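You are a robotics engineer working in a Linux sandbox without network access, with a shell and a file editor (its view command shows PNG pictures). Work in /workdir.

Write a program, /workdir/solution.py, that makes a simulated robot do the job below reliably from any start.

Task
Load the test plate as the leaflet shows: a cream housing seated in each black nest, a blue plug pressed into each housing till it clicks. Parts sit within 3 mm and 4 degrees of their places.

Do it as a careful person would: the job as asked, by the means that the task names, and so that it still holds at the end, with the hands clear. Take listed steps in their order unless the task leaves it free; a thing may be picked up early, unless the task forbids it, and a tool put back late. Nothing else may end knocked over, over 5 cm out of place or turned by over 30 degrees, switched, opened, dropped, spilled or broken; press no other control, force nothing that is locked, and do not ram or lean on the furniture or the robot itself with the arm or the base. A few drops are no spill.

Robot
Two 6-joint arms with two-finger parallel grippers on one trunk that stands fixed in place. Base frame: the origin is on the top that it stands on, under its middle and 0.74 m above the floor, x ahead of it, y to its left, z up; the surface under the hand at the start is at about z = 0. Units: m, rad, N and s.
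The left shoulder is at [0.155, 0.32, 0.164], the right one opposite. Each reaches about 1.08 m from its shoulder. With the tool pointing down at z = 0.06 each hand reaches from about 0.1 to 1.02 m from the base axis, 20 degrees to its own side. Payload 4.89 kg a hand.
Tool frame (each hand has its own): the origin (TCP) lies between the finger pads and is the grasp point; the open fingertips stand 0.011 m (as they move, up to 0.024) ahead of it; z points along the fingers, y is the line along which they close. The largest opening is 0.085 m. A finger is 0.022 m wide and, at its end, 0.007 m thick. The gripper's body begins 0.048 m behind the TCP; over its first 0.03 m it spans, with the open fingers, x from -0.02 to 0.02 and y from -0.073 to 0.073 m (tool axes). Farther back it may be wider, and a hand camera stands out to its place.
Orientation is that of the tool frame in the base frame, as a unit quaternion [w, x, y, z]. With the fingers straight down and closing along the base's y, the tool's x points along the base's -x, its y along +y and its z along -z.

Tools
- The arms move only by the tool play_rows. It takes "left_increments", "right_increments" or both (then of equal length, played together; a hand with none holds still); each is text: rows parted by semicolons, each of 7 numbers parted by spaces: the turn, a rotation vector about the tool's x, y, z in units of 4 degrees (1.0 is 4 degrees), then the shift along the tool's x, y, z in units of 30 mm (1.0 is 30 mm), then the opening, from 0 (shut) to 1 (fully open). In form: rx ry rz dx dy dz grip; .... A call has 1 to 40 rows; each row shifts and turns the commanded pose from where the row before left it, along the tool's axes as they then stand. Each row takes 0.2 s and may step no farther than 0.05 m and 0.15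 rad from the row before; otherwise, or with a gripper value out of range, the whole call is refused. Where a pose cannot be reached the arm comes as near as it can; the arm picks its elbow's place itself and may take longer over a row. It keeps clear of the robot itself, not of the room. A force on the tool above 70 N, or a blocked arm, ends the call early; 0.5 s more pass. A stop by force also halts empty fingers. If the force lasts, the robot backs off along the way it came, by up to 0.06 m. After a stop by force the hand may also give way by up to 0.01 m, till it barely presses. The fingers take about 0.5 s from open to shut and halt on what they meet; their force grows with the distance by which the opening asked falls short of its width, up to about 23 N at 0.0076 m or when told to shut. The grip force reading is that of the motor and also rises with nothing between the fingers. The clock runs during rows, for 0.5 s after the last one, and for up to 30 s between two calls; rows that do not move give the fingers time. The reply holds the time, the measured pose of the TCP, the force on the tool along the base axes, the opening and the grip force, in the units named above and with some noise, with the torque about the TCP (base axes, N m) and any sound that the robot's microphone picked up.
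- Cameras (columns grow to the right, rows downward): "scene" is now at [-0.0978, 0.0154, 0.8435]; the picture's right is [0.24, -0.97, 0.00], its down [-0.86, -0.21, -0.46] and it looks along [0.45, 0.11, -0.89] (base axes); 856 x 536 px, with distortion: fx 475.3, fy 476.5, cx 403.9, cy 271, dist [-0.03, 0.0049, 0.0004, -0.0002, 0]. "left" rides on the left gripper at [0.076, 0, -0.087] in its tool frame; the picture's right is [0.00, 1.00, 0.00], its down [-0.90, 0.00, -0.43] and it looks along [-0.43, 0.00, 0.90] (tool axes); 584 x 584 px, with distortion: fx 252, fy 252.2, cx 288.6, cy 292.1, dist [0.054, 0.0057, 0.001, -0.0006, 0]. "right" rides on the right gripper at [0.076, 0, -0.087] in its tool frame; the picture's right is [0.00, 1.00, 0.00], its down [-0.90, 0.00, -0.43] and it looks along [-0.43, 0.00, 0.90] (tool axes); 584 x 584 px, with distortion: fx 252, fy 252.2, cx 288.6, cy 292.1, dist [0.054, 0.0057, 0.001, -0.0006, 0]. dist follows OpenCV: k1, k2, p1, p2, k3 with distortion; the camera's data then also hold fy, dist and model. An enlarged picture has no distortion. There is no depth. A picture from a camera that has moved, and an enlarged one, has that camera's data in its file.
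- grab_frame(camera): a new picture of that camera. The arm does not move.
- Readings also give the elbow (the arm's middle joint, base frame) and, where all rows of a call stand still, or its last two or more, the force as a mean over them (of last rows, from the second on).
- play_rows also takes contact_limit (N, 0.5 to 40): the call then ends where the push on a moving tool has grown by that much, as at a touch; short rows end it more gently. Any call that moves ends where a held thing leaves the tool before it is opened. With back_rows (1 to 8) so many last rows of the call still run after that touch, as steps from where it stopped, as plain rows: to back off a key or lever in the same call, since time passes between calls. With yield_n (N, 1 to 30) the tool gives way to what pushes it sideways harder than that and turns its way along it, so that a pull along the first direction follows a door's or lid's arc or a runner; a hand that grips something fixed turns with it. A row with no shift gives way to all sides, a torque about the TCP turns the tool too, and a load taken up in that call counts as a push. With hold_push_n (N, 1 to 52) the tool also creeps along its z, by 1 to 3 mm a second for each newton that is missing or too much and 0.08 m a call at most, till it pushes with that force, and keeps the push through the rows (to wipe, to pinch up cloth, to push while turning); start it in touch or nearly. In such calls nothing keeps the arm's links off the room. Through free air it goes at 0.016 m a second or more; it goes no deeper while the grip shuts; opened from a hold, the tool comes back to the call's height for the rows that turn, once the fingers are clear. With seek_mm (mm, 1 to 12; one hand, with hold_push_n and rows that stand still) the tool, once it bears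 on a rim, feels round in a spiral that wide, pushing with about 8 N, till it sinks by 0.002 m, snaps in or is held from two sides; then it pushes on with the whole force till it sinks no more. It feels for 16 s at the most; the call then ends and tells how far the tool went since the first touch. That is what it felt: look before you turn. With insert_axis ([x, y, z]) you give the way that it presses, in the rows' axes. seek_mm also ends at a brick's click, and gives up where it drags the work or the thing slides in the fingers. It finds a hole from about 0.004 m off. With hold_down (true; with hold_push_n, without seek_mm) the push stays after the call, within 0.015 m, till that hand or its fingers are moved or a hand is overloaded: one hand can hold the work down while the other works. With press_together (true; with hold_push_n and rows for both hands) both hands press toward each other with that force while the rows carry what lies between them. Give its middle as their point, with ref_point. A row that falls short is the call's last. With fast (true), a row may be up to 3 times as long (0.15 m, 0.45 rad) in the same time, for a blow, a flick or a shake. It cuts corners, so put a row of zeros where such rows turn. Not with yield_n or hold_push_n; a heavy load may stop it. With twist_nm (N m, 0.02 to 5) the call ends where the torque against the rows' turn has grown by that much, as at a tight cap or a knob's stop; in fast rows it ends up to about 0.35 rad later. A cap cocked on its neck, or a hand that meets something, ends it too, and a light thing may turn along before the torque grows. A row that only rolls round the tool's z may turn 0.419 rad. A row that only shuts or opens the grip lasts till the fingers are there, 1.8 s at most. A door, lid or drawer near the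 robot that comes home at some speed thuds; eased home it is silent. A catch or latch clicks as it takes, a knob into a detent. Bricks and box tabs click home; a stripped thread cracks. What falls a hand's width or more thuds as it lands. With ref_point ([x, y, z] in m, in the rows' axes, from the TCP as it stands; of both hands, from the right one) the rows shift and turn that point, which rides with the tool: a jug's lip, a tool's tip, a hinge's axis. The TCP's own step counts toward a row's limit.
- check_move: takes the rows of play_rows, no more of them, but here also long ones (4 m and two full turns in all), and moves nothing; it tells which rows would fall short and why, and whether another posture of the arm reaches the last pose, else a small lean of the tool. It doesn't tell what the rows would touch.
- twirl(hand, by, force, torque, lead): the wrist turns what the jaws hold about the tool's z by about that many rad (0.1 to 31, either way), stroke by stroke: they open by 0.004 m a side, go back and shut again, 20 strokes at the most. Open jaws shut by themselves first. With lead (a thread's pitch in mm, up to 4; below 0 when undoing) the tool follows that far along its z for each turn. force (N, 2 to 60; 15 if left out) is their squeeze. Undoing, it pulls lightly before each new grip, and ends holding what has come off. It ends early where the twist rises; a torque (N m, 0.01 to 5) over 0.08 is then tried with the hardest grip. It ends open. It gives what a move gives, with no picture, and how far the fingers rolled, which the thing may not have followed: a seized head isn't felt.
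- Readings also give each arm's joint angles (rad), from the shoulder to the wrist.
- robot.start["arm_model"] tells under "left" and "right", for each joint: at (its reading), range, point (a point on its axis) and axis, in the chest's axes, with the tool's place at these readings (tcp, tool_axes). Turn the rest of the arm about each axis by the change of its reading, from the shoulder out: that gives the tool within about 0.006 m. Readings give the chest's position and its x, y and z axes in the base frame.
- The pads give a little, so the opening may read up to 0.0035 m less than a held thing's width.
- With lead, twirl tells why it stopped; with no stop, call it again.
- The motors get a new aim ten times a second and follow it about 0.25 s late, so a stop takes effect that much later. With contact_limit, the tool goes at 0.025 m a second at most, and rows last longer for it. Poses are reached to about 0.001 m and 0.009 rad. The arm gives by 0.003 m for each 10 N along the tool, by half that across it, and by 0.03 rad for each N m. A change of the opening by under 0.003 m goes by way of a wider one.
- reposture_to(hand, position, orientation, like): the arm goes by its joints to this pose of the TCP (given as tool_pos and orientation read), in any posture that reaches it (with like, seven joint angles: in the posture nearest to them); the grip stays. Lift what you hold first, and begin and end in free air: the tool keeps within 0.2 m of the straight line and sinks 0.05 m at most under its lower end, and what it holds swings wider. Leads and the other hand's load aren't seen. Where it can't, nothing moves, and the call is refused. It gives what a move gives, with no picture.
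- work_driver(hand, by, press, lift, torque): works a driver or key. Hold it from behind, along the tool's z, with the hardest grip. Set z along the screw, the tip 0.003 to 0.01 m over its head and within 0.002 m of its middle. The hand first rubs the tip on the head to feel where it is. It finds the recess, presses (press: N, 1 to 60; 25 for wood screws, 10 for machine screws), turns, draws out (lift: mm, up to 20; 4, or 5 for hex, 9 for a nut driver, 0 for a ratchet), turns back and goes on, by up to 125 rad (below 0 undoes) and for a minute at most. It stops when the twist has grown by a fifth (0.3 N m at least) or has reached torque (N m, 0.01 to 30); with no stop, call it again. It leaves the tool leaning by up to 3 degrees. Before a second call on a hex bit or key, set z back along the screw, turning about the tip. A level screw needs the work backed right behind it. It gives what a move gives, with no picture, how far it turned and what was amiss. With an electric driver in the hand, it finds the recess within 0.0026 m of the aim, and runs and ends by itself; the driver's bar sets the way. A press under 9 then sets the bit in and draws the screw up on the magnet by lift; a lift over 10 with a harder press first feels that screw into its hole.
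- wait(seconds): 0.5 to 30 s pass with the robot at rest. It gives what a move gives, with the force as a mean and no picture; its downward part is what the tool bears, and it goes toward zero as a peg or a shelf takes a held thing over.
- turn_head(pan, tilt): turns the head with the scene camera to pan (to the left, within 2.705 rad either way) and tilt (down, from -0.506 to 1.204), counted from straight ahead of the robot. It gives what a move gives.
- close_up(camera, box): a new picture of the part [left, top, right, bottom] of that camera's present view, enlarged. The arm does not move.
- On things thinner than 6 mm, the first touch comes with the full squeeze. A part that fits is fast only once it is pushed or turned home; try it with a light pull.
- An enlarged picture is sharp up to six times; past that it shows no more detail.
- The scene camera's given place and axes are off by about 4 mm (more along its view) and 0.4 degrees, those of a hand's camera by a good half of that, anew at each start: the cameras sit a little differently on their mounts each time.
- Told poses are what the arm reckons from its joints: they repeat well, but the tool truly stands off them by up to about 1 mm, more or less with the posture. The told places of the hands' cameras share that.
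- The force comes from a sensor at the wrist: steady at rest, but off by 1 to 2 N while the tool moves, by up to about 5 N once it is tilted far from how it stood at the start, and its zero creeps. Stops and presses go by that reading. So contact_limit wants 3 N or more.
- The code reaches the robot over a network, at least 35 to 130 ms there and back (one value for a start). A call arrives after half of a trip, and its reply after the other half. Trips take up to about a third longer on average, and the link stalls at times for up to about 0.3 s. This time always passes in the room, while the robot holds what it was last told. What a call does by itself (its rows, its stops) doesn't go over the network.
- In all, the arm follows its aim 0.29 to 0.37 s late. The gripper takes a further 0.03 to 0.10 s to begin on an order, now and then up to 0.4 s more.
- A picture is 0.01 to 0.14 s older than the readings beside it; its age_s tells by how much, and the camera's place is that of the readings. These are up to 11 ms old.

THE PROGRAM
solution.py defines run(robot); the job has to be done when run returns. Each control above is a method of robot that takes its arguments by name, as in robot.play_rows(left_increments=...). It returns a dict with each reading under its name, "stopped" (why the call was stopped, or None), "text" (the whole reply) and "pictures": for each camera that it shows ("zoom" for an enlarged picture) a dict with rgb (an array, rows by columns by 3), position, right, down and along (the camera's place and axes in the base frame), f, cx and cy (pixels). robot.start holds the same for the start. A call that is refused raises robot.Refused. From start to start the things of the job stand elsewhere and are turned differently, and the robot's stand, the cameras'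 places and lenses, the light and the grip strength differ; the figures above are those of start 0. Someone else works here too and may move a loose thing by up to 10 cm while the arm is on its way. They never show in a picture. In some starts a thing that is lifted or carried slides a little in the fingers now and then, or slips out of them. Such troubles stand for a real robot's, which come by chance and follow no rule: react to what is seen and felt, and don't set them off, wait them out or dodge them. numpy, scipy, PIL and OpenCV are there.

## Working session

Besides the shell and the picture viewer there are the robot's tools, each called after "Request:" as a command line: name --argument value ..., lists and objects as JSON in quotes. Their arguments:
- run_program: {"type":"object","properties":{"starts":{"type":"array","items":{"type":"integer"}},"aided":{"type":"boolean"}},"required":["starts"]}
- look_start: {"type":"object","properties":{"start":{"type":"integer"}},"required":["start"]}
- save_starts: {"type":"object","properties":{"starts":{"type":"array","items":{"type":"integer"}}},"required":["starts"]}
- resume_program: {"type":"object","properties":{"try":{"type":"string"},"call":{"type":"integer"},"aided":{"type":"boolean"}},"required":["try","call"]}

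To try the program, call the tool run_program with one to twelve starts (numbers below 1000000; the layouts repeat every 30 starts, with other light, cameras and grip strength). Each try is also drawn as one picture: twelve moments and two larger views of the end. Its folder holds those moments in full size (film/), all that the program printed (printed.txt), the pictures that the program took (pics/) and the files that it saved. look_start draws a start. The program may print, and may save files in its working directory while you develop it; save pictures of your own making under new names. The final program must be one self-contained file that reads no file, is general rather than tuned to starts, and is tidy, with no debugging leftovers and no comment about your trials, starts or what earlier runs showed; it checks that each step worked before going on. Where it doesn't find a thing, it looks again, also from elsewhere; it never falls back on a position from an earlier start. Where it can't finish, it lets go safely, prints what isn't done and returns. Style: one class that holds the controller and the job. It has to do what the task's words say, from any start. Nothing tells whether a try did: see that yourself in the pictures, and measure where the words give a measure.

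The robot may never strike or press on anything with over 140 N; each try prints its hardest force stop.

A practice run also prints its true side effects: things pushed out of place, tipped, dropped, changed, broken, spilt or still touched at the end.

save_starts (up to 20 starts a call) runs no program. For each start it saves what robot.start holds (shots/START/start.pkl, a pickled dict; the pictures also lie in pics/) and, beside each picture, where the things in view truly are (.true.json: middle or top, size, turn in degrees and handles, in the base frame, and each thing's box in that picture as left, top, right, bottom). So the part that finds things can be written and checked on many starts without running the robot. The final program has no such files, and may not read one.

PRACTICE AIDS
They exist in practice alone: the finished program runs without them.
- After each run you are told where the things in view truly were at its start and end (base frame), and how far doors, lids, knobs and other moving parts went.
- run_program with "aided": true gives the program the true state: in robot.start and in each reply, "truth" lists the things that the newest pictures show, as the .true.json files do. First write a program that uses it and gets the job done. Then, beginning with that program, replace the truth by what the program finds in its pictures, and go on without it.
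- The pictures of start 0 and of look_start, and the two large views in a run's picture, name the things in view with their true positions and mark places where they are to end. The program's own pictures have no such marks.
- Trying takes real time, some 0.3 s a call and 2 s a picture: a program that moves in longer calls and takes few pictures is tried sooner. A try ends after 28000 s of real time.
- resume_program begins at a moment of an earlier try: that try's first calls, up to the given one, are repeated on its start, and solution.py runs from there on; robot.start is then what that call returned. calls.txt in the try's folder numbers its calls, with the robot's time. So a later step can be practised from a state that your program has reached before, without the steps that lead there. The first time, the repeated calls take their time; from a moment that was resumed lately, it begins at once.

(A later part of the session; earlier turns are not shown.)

```bash
cd /workdir/dev; cat p4_see.py tap.py; cat n.sh rp.py
```

```text
# ---------------------------------------------------------------- pictures

MAT = np.array([-0.2, -0.1, 4.9])


def hues(rgb):
    """Red and blue against green, and brightness, each as a logarithm."""
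    tones = np.log(cv2.GaussianBlur(rgb.astype(np.float32), (0, 0), 0.7) + 8)
    return np.dstack([tones[..., 0] - tones[..., 1], tones[..., 2] - tones[..., 1], tones[..., 1]])


def mat_colour(rgb):
    """The green mat's hue and brightness in a picture; None if it shows too little mat."""
    pixels = hues(rgb).reshape(-1, 3)
    mat = ((pixels > (-0.35, -0.25, 4.3)) & (pixels < (-0.09, 0.04, 5.45))).all(1)
    return np.median(pixels[mat], axis=0) if mat.mean() > 0.04 else None


def ramp(values, zero, one):
    return np.clip((values - zero) / (one - zero), 0, 1).astype(np.float32)


def make_view(picture, mat):
    """A picture with its camera and its colour maps; clear is 1 where nothing is in the way."""
    rgb = picture["rgb"]
    red, blue, light = np.moveaxis(hues(rgb) - np.float32([*(mat[:2] - MAT[:2]), 0]), 2, 0)
    lit, grey = ramp(light, 3.2, 3.8), ramp(np.hypot(red, blue), 0.16, 0.09)
    yellow = -blue / np.interp(light, (4.2, 5.2, 5.42, 5.52), (0.27, 0.2, 0.15, 0.08))
    cream = ramp(yellow, 0.3, 0.7) * ramp(blue, -0.52, -0.4) * ramp(np.abs(red - 0.04), 0.17, 0.1) * lit
    colours = {"cream": np.where(rgb.min(2) > 240, np.float32(0.6), cream),
               "blue": ramp(blue, 0.18, 0.36) * ramp(red, -0.05, -0.18),
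               "mat": ramp(red, -0.07, -0.14) * ramp(blue, 0.12, 0.03) * lit,
               "black": ramp(light - mat[2], 0.15, -0.15) * grey,
               "white": ramp(light - mat[2], -0.1, 0.2) * grey}
    clear = np.zeros(light.shape, np.float32)
    clear[3:-3, 3:-3] = 1
    axes = Rotation.from_matrix(np.c_[picture["right"], picture["down"], picture["along"]]).as_matrix()
    return Record(eye=np.array(picture["position"]), axes=axes, dist=picture.get("dist"),
                  focal=np.array([picture["f"], picture.get("fy", picture["f"])]),
                  centre=np.array([picture["cx"], picture["cy"]]), colours=colours, clear=clear, things=[],
                  tones=np.log(cv2.GaussianBlur(rgb.astype(np.float32), (0, 0), 0.8) + 30))


def project(view, points):
    """Pixels of points (base frame) and their depths."""
    local = (points - view.eye) @ view.axes
    depth = np.maximum(local[..., 2:], 1e-3)
    flat = np.clip(local[..., :2] / depth, -3, 3)
    if view.dist is not None:
        k1, k2, p1, p2, _ = view.dist
        x, y = flat[..., :1], flat[..., 1:]
        r2 = np.minimum(x * x + y * y, 4)
        flat = flat * (1 + k1 * r2 + k2 * r2 * r2) + np.concatenate(
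            [2 * p1 * x * y + p2 * (r2 + 2 * x * x), p1 * (r2 + 2 * y * y) + 2 * p2 * x * y], -1)
    return flat * view.focal + view.centre, depth[..., 0]


def sample(image, pixels):
    """Picture values at a table of pixels; zero outside the picture."""
    return cv2.remap(image, np.clip(pixels, -9, 9999).astype(np.float32), None, cv2.INTER_LINEAR)


def fill(image, pixels, value):
    cv2.fillConvexPoly(image, cv2.convexHull(np.int32(pixels * 8)), value, cv2.LINE_8, 3)


def masked(view, solids):
    """The view without what some convex solids (tables of points) cover."""
    view = Record(**{**vars(view), "clear": view.clear.copy()})
    for points in solids:
        pixels, depth = project(view, points)
        if (depth > 0.01).sum() > 2:
            fill(view.clear, pixels[depth > 0.01], 0)
    return view


def among(view, things):
    """The view with the things known to be in it: pairs of a convex solid and the colours that it shows."""
    return Record(**{**vars(view), "things": things})


def uncovered(view, point, colour="none"):
    """The view without the things that stand before a point, and without those that show a colour."""
    distance = length(point - view.eye) - 0.015
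    return masked(view, [points for points, colours in view.things
                         if colour in colours or length(points.mean(0) - view.eye) < distance])


def solids_of(model, T):
    return [place(T, points) for points in model.corners]


def robot_solids(hand, tool, opening):
    """The arm and its gripper as convex solids that hide things in a picture."""
    ball = unit([p for p in block(*[(-1, 0, 1)] * 3) if any(p)])
    half, tip = opening / MM / 2, fingertip(opening) / MM
    pad = block((-11.5, 11.5), (half - 0.3, half + 8), (tip - 1, tip - 38)) + block((-8, 8), (half, half + 8), (tip + 1.5,))
    link = block((-20, 20), (half, half + 33), (tip - 43, tip - 54))
    parts = [pad + block((-8, 8), (half + 15,), (tip - 12, tip - 38)),
             link + block((-14, 14), (half + 3, half + 16), (tip - 32,)),
             link + block((-22, 22), (4, 76), (-62, -90))]
    parts = [np.multiply(part, (1, side, 1)) for part in parts for side in (1, -1)]
    parts.append(block((-21, 21), (-40, 40), (-55, -80)) + turned(2, (0, 0), (-72, 39), (-95, 40)))
    limbs = forward(hand, solve(hand, tool))[1][0]
    return [place(tool, np.multiply(part, MM)) for part in parts] + [
        (np.linspace(a, b, 4)[:, None] + 1.25 * radius * ball).reshape(-1, 3)
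        for (a, b), radius in zip(limbs, LIMB_RADII)]




# ---- development tap (not part of the final program)
import pickle, time, traceback


class Tap:
    def __init__(s, robot):
        s.r, s.start, s.Refused, s.log, s.truth = robot, robot.start, robot.Refused, [], {}
        s.keep('start', {}, robot.start)

    def keep(s, name, args, reply):
        r = dict(reply)
        if r.get('pictures'):
            r['pictures'] = {c: {**p, 'rgb': cv2.imencode('.png', p['rgb'], [cv2.IMWRITE_PNG_COMPRESSION, 1])[1]} for c, p in r['pictures'].items()}
        s.log.append((name, args, r))
        if reply.get('truth'): s.truth = reply['truth']

    def __getattr__(s, name):
        def call(**args):
            reply = getattr(s.r, name)(**args)
            s.keep(name, args, reply)
            return reply
        return call


def mm(v): return np.round(np.asarray(v) * 1000, 1).tolist()


class Dev(PlateLoader):
    notes = []

    def note(s, *a):
        s.notes.append(f"[{len(s.robot.log) - 1} t{s.reading['t']:.0f}] " + ' '.join(map(str, a)))

    def true_of(s, part):
        tr = s.robot.truth
        tr = tr.get('things', []) if isinstance(tr, dict) else tr
        c = place(part.pose, part.kind.model.middle)
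        t = [t for t in tr if part.kind.name in t['name']]
        est = f"{part.kind.name}{mm(c)} y{heading(part.pose) / DEGREE:.1f} t{angle_between(part.pose[:3, 2], UP) / DEGREE:.1f}"
        if not t: return est
        t = min(t, key=lambda t: length(c - t['centre']))
        return est + f" | err{mm(c - t['centre'])} y{t['yaw']} t{t['tilt']}"

    def map_bench(s, views):
        ok = super().map_bench(views)
        s.note('plate', mm(s.plate[:3, 3]), round(heading(s.plate) / DEGREE, 1), ok, 'leaflet', mm(s.fixtures[1].pose[:3, 3]) if len(s.fixtures) > 1 else None)
        s.note('mounts', {h: (mm(m.offset), round(m.agreement, 2)) for h, m in s.mounts.items()})
        return ok

    def find_parts(s, views, **k):
        n = list(s.parts); IDENT.clear()
        super().find_parts(views, **k)
        s.note('identify', IDENT)
        for p in s.parts:
            if not any(p is q for q in n): s.note('found', s.true_of(p))

    def locate(s, *a):
        WORTHS.clear()
        try: return super().locate(*a)
        finally: s.worths.append((WORTHS[:1], sorted(WORTHS[1:])[::-1][:3]))

    def find_again(s, part, view):
        s.worths = []
        try: super().find_again(part, view)
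        finally: s.note('again', s.true_of(part), *s.worths)

    def measure_held(s, view):
        AGREE.clear(); before = s.held.pose
        try: super().measure_held(view)
        finally: s.note('held', s.true_of(s.held.part), max(AGREE), 'moved', mm((s.held.pose - before)[:3, 3]), np.round(rotation_of(s.held.pose @ inverse(before)) / DEGREE, 1))

    def measure_plate(s, view):
        AGREE.clear()
        try: super().measure_plate(view)
        finally: s.note('plate', mm(s.plate[:2, 3]), round(heading(s.plate) / DEGREE, 2), AGREE)

    def is_in_place(s, h, view):
        try: return super().is_in_place(h, view)
        finally: s.note('place', s.true_of(h), AGREE[-1:], round(float(coloured_share(h.kind, h.pose, s.clear_for(view, h))), 2))

    def choose_move(s):
        t = time.process_time(); m = super().choose_move()
        if m is None: s.note('NO MOVE')
        else:
            G = m.part.pose @ m.part.kind.grasps.tool[m.first]
            s.note('MOVE', m.hand, m.part.kind.name, mm(m.part.pose[:2, 3]), '>', m.nest, mm(m.goal[:2, 3]), f"cost {m.cost:.2f} lean {angle_between(G[:3, 2], -UP) / DEGREE:.0f} g{m.first} {time.process_time() - t:.1f}s")
        return m

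    drop = None

    def travel(s, hand, goal):
        if s.held and DROPS:
            if s.drop is None:
                s.rng = np.random.default_rng(int(1e4 * abs(sum(s.robot.start['right_tool_pos']))) + DROPS[0])
                s.drop = {k: 0 for k in DROPS[1]}; s.carries = {'housing': 0, 'plug': 0}
                s.plan = [(k, s.rng.integers(1, 4)) for k in DROPS[1]]
            k = s.held.part.kind.name; s.carries[k] += 1
            if (k, s.carries[k]) in s.plan: s.dropping = True
        return super().travel(hand, goal)

    dropping = False

    def play(s, hand, poses, **g):
        if s.dropping:
            s.dropping = False
            k = max(1, int(s.rng.uniform(0.1, 0.97) * len(poses)))
            P = np.array([s.tool(hand), *poses[:k + 2], *[poses[:k + 2][-1]] * 5])[:41]
            st = inverse(P[:-1]) @ P[1:]
            grip = [0] * min(k, 33) + [min(1, s.opening(hand) / WIDEST + 0.3)] * 4 + [0] * 40
            rows = np.c_[rotation_of(st) / (4 * DEGREE), st[:, :3, 3] / 0.03, grip[:len(st)]]
            s.reading = s.robot.play_rows(**{hand + '_increments': '; '.join(' '.join(f'{v:.5f}' for v in r) for r in rows)})
            s.note('INJECTED DROP', mm(poses[k - 1][:3, 3]))
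            poses = [s.tool(hand)] * 3
        try:
            return super().play(hand, poses, **g)
        except RuntimeError as e:
            s.note('PLAY', e, mm(s.tool(hand)[:3, 3]), s.reading[hand + '_ft_force']); raise
        finally:
            heard = [l for l in s.reading['text'].split('\n') if 'heard' in l or 'leant' in l]
            if len(poses) and (heard or (g and s.reading['stopped'])):
                s.note('  stop' if s.reading['stopped'] else '  ran', 'left', mm((s.tool(hand) - poses[-1])[:3, 3]), s.reading[hand + '_ft_force'], heard, list(g))

    def set_grip(s, hand, opening):
        super().set_grip(hand, opening)
        if opening == 0: s.note('  grip', s.opening(hand))

    def recover(s, *a):
        s.note('RECOVER', traceback.format_exc().strip().split('\n')[-1])
        return super().recover(*a)


DROPS = (1, ['housing', 'plug'])
WORTHS, AGREE, IDENT = [], [], []
_refit, _fit, _identify = refit, fit, identify


def refit(*a):
    r = _refit(*a); WORTHS.append(round(float(r[1]), 2)); return r


def identify(*a):
    r = _identify(*a); IDENT.append(round(float(r[1]), 2)); return r


def fit(*a, **k):
    r = _fit(*a, **k); AGREE.append(round(float(r[1]), 2)); return r


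PLATE_AT = (0.355, 0.064)


def run(robot):
    if robot.start['t'] > 1:
        globals()['find_plate'] = lambda views: (shift(*PLATE_AT), 0.9)
    tap = Tap(robot)
    job = Dev(tap)
    try:
        job.work()
    except Exception:
        job.note(traceback.format_exc()); print(traceback.format_exc()[-300:])
    finally:
        open('notes.txt', 'w').write('\n'.join(job.notes) + '\n')
        pickle.dump(tap.log, open('tap.pkl', 'wb'))
# n.sh run from to : notes between call numbers
awk -v a=${2:-0} -v b=${3:-9999} '{n=substr($1,2)+0; if(n>=a&&n<=b) print}' /workdir/runs/$1/notes.txt | sed 's/the commanded pose is now the measured one//; s/np.float64//g; s/, /,/g; s/\[.contact_limit.\]//' | cut -c1-${4:-190}
# offline helpers: load a tap, rebuild views, draw overlays
import sys,pickle,glob
sys.path.insert(0,'/workdir/dev')
exec(open('/workdir/dev/final.py').read())
from sheet import sheet
def load(run):
    d=glob.glob(f'/workdir/runs/{run}*')[0];return pickle.load(open(d+'/tap.pkl','rb'))
def decode(r):
    r=dict(r)
    if r.get('pictures'): r['pictures']={c:{**p,'rgb':cv2.imdecode(p['rgb'],1)} for c,p in r['pictures'].items()}
    return r
def tool_of(r,h):
    w,x,y,z=r[h+'_orientation'];return pose(Rotation.from_quat([x,y,z,w]).as_matrix(),r[h+'_tool_pos'])
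def state(L,i):
    while 'left_tool_pos' not in L[i][2]: i-=1
    return L[i][2]
def campose(p): return pose(Rotation.from_matrix(np.c_[p['right'],p['down'],p['along']]).as_matrix(),p['position'])
_M={}
def mount(L,h):
    if (id(L),h) not in _M:
        told=inverse(tool_of(L[0][2],h))@campose(L[0][2]['pictures'][h])
        ps=[decode(r)['pictures'][h] for n,a,r in L[:20] if n=='start' or (n=='grab_frame' and a['camera']==h)][:3]
        m=max((mount_error(make_view(p,MAT),campose(p)@inverse(told)) for p in ps),key=lambda m:m.agreement);m.told=told;m.L=L;_M[id(L),h]=m
    return _M[id(L),h]
def view_at(L,i):
    name,args,r=L[i];r=decode(r);cam=args['camera'];pic=r['pictures']['zoom' if name=='close_up' else cam]
    j=i
    while L[j][0]!='grab_frame': j-=1
    mat=mat_colour(decode(L[j][2])['pictures'][cam]['rgb']);st=state(L,i)
    v=make_view(pic,MAT if mat is None else mat)
    st=dict(st)
    if cam in SIDE:
        c=mount(L,cam);T=campose(L[j][2]['pictures'][cam])@inverse(c.told);v.eye-=T[:3,:3]@c.offset
        x,y,z,w=Rotation.from_matrix(T[:3,:3]).as_quat();st[cam+'_orientation']=[w,x,y,z];st[cam+'_tool_pos']=T[:3,3]
    v=masked(v,[p for h in SIDE for p in robot_solids(h,tool_of(st,h),st[h+'_opening'])]);v.rgb=pic['rgb'];v.cam=cam
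    v.tool=tool_of(st,cam) if cam in SIDE else None
    tr=r.get('truth') or [];v.truth=tr.get('things',[]) if isinstance(tr,dict) else tr
    return v
def hpose(t): return shift(*t['centre'])@turn(z=t['yaw']*DEGREE)@turn(y=-t['tilt']*DEGREE)@shift(*-HOUSING.middle)
def overlay(v,items,scale=2,crop=None,dim=True):
    im=cv2.resize(v.rgb,None,fx=scale,fy=scale,interpolation=cv2.INTER_CUBIC)
    if dim: im=(im*(0.6+0.4*cv2.resize(v.clear,None,fx=scale,fy=scale))[...,None]).astype(np.uint8)
    for model,T,col in items:
        p,_=visible_edges(model,T,v,False)
        for q in project(v,p)[0]: cv2.circle(im,tuple(np.int32((q+.5)*scale*8-4)),8,col,-1,cv2.LINE_AA,3)
    if crop is not None:
        px=project(v,crop)[0];a=np.maximum(px.min(0)-25,0)*scale;b=(px.max(0)+25)*scale;im=im[int(a[1]):int(b[1]),int(a[0]):int(b[0])]
    return im
def mm(v): return np.round(np.asarray(v)*1000,1).tolist()
```

```bash
cd /workdir/dev; sed -n 270,298p p9_job.py; cat t11.py t10.py t2.py; cat t13.py
```

```text
        if found[1] < LEAST_WORTH:
            self.lose(part)
            raise RuntimeError(f"the {kind.name} isn't where it was")
        return spun_like(found[0], part.pose) if kind is PLUGS else found[0]

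    def settle_plug(self, plug, view):
        """A plug's size tells its distance only roughly: slides it along the line of sight onto what it lies on."""
        if angle_between(plug.pose[:3, 2], UP) < 4 * DEGREE:
            plug.pose = spun_like(shift(*plug.pose[:3, 3]), plug.pose)
        lowest = place(plug.pose, PLUG.points)[:, 2].min()
        spot = place(inverse(self.plate), middle_of(plug))[:2]
        under = ((PLATE.boxes[:, 0, :2] < spot) & (spot < PLATE.boxes[:, 1, :2])).all(1)
        air = lowest - max([top for top in PLATE.boxes[under, 1, 2] if top < lowest + 4 * MM], default=0)
        sight = middle_of(plug) - view.eye
        plug.pose = shift(*sight / -sight[2] * (air - MM if air < 0.013 else 5 * MM)) @ plug.pose

    def find_again(self, part, camera):
        """Measures a part anew from near; it may have been moved or may have toppled."""
        view = self.look(camera)
        part.pose, part.margin = self.locate(part, view, (part.kind.reach, 0.11), GOOD_WORTH), MM
        if part.kind is HOUSINGS:
            part.pose, _ = polish(HOUSING, part.pose, self.clear_for(view, part), LOOSE, part.pose)
        else:
            close = self.zoom(camera, view, place(part.pose, 2 * PLUG.points - PLUG.middle))
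            part.pose = self.locate(part, close, (0.008,), 0.7)
            self.settle_plug(part, close)

    def look_over(self, parts):
        """Looks from near at the parts that are only roughly known. False if there was none."""
from t10 import *
def real(run,s):
    L=rp.load(run);J=world(s)
    views=[rp.view_at(L,i) for i in range(22) if L[i][0]=='grab_frame']
    J.map_bench(views);return J,L
if __name__=='__main__':
    J,L=real('028_start45',15);up(J);print(J.plate[:2,3],J.fixtures[1].pose[:2,3],heading(J.fixtures[1].pose))
    J.plate=shift(.3055,.3652);J.fixtures[0]=solid(PLATE.boxes,J.plate)
    H=J.loose(HOUSINGS);p=[p for p in H if p.pose[1,3]<.4][0];p.pose=shift(.4124,.3676,0)@turn(z=-82.8*DEGREE);p.margin=.001
    for q,n in zip([q for q in H if q is not p],(0,1)): seat(J,q,n)
    g=HOUSINGS.grasps
    for k in np.flatnonzero((g.opening-g.width<.014)&(g.width>.03)):
        o=[]
        for ob in J.room(p)[4:6]:
            o.append(min(room_gaps(place(p.pose@g.tool[k]@shift(z=-b),g.open[k][:,:3]),g.open[k][:,3],[ob]).min() for b in np.linspace(0,.1,11)))
        if min(o)>-.004: print(k,np.round(g.tool[k][:3,3]*1000),g.tool[k][0,0].round(),np.round(np.array(o)*1000,1))
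    why(J,p)
from t2 import *
import rp
def why(J,p):
    for h in SIDE:
        room=J.room(p);sw=free_swings(h,J.joints(h)[0],room+obstacles_of([p]))
        o=[]
        for pk in parkings(OTHER[h],J.joints(OTHER[h])[0],room+obstacles_of([p])):
            a=access(h,p.kind,p.pose,room+arm_rods(OTHER[h],pk),sw);o.append(f"park {pk[0]:.2f}: {a.cost.min():.2f}/{np.flatnonzero(np.isfinite(a.cost))[:6]}")
        a=access(h,p.kind,p.pose,room,(-3,3));b=access(h,p.kind,p.pose,TRUNK,(-3,3))
        print('  ',h,np.round(sw,2),o,'no arm',np.isfinite(a.cost).sum(),'empty room',np.isfinite(b.cost).sum())
def seat(J,p,n): p.pose=J.place_of(p.kind,n);p.nest=n;p.margin=.001
def up(J):
    for h in SIDE: J.line(h,forward(h,hanging(h,J.joints(h)[0],.27,.62))[0][0])
if __name__=='__main__':
    J=world(15);up(J);H=J.loose(HOUSINGS);print([p.pose[:2,3] for p in H])
    p=[p for p in H if p.pose[1,3]<.4][0]
    for n in range(3):
        print(n,[(m.hand,round(m.cost,2),m.first) for m in J.moves_now(p,[J.plate@SEATS[n]])])
    why(J,p)
    for q,n in zip([q for q in H if q is not p],(0,1)): seat(J,q,n)
    why(J,p)
    print('52')
    J=world(22);up(J);H=J.loose(HOUSINGS);seat(J,H[0],0);H[1].pose=shift(-.011,.13)@turn(z=2.36)
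    L=rp.load('028_start52');v=rp.view_at(L,95)
    T,w=identify(HOUSINGS,HOUSINGS.rests,np.array([.17,.284,0]),(0,.012),[v],.03);print(w,T.round(3));H[2].pose=T;H[2].margin=.001
    why(J,H[2])
    cv2.imwrite('/tmp/s.png',rp.overlay(v,[(HOUSING,T,(255,0,0))],1.5)[...,::-1])
exec(open('core.py').read());exec(open('p9_job.py').read())
import pickle,time,sys,glob
from lay import things
PL={0:(.304,.064),7:(.305,.114)}
for k,v in {(.355,.114):(1,8,9,10,18,21,23,26,27),(.355,.514):(2,28,29),(.355,.064):(3,13,20,24),(.305,.364):(4,14,15,22),(.355,.414):(5,6,11,17,19,25),(.355,.164):(12,16)}.items():
    for s in v: PL[s]=k
def hpose(t): return shift(*t['centre'])@turn(z=t['yaw']*DEGREE)@turn(y=-t['tilt']*DEGREE)@shift(z=-.052)
class Fake:
    def __init__(s,st): s.start=st
class Dry(PlateLoader):
    def play(self,hand,poses,**g):
        T=poses[-1];r=dict(self.reading);r[hand+'_tool_pos']=T[:3,3];x,y,z,w=Rotation.from_matrix(T[:3,:3]).as_quat();r[hand+'_orientation']=[w,x,y,z]
        r[hand+'_opening']=self.grip[hand]*WIDEST;self.reading=r;self.n=getattr(self,'n',0)+len(poses);return True
def world(s):
    st=pickle.load(open(f'/workdir/shots/{s}/start.pkl','rb'));J=Dry(Fake(st));T=things(s)
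    if s==28: T=T+[dict(name='test plug',centre=[.198,.445,.013],tilt=0)]
    for k,c,y in ((6,(.594,.497),-88),(14,(.561,.477),-86)):
        if s==k: T=T+[dict(name='leaflet',centre=[*c,.133],yaw=y)]
    P=J.plate=shift(*PL[s]);L=[t for t in T if t['name']=='leaflet' and abs(t['centre'][1]-P[1,3])<.3]
    L=shift(*L[0]['centre'][:2])@turn(z=(L[0]['yaw']+90)*DEGREE)@shift(-.0965) if L else P@shift(.18,.06)
    J.fixtures=fixtures_of(P,L,P[0,3]+.39)
    for t in T:
        if t['name']=='valve housing': J.parts.append(new_part(HOUSINGS,hpose(t),.006))
        if t['name']=='test plug': J.parts.append(new_part(PLUGS,shift(*t['centre'])@turn(x=t['tilt']*DEGREE)@shift(z=-.013),.006))
    R=BENCH-P[:3,3];x,y=R[...,0],R[...,1]
    J.bare=(x>-.42)&(x<.38)&(y<.42)&(y>-.33)&~((x>-.13)&(x<.075)&(abs(y)<.18))&~((BENCH[...,0]>L[0,3])&(abs(BENCH[...,1]-L[1,3])<.22))&~((abs(x+.03)<.11)&(abs(y+.25)<.06))&~((abs(x+.02)<.17)&(abs(y-.3)<.1))
    for p in J.parts: J.bare&=length((BENCH-p.pose[:3,3])[...,:2])>(.08 if p.kind is HOUSINGS else .02)
    return J
def dry(J,s):
    t0=time.time();o=[]
    for h in SIDE:
        J.line(h,shift(z=.4-J.tool(h)[2,3])@J.tool(h))
    for n in range(14):
        if not J.open_places(): break
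        m=J.choose_move()
        if m is None: o.append('NONE');break
        p,h,g=m.part,m.hand,m.part.kind.grasps
        lean=lambda T:round(angle_between(T[:3,2],-UP)/DEGREE)
        G=p.pose@g.tool[m.first];G2=m.goal@g.tool[m.second]
        o.append(f"{h[0].upper()}{p.kind.name[0]}({p.pose[0,3]*1000:.0f},{p.pose[1,3]*1000:.0f})>{m.nest if m.nest is not None else tuple(np.round(m.goal[:2,3]*1000).astype(int).tolist())}:{lean(G)}/{m.cost:.1f}")
        try:
            J.make_way(h,m.postures);J.set_grip(h,g.opening[m.first])
            J.travel(h,solve(h,G@shift(z=-p.kind.hover))[0]);J.set_grip(h,g.width[m.first]);J.line(h,m.lift)
            J.held=Record(hand=h,part=p,pose=inverse(g.tool[m.first]),width=0)
            J.travel(h,solve(h,m.hover)[0]);J.held=None;p.pose=m.goal;p.nest=m.nest;p.handled+=1;p.margin=.001
            J.set_grip(h,g.opening[m.first]);J.line(h,G2@shift(z=-p.kind.hover))
        except RuntimeError as e: o.append('!!'+str(e));break
    print(s,' '.join(o),J.n,round(time.time()-t0),flush=True)
if __name__=='__main__':
    for s in map(int,sys.argv[1:]): dry(world(s),s)
from t11 import *
def truth(v,name): return [(t['centre'],t['tilt']) for t in v.truth if name in t['name']]
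for run,s,plate,seated,a,b,kind in (('028_start59',29,(.3545,.5148),(0,1),108,152,HOUSINGS),('028_start52',22,(.305,.365),(0,),69,90,HOUSINGS),('024_start43',13,(.355,.0645),(0,1),66,110,HOUSINGS),('028_start47',17,(.355,.415),(0,1,2),241,252,PLUGS),('028_start41',11,(.355,.415),(0,1,2),162,173,PLUGS)):
    J,L=real(run,s)
    J.plate=shift(*plate);J.parts=[new_part(HOUSINGS,J.plate@SEATS[n]) for n in seated]
    idx=[i for i in range(a,min(b,len(L))) if L[i][0]=='grab_frame'][:5]
    V=[among(rp.view_at(L,i),J.things()) for i in idx]
    print(run,idx,truth(V[0],'hous' if kind is HOUSINGS else 'test plug'))
    for views in zip(V,V[1:]):
        rest=[masked(v,[p for p,_ in v.things]) for v in views]
        o=[]
        for lv in (0,.031,.062,.093):
            sp=sorted(likely_spots(kind,rest,J.allowed,lv),key=lambda s:-s[1])[:3]
            o.append(f"{lv}:"+' '.join(f"({s[0]*1000:.0f},{s[1]*1000:.0f}){w:.2f}" for s,w in sp))
        print('   ',' | '.join(o))
```

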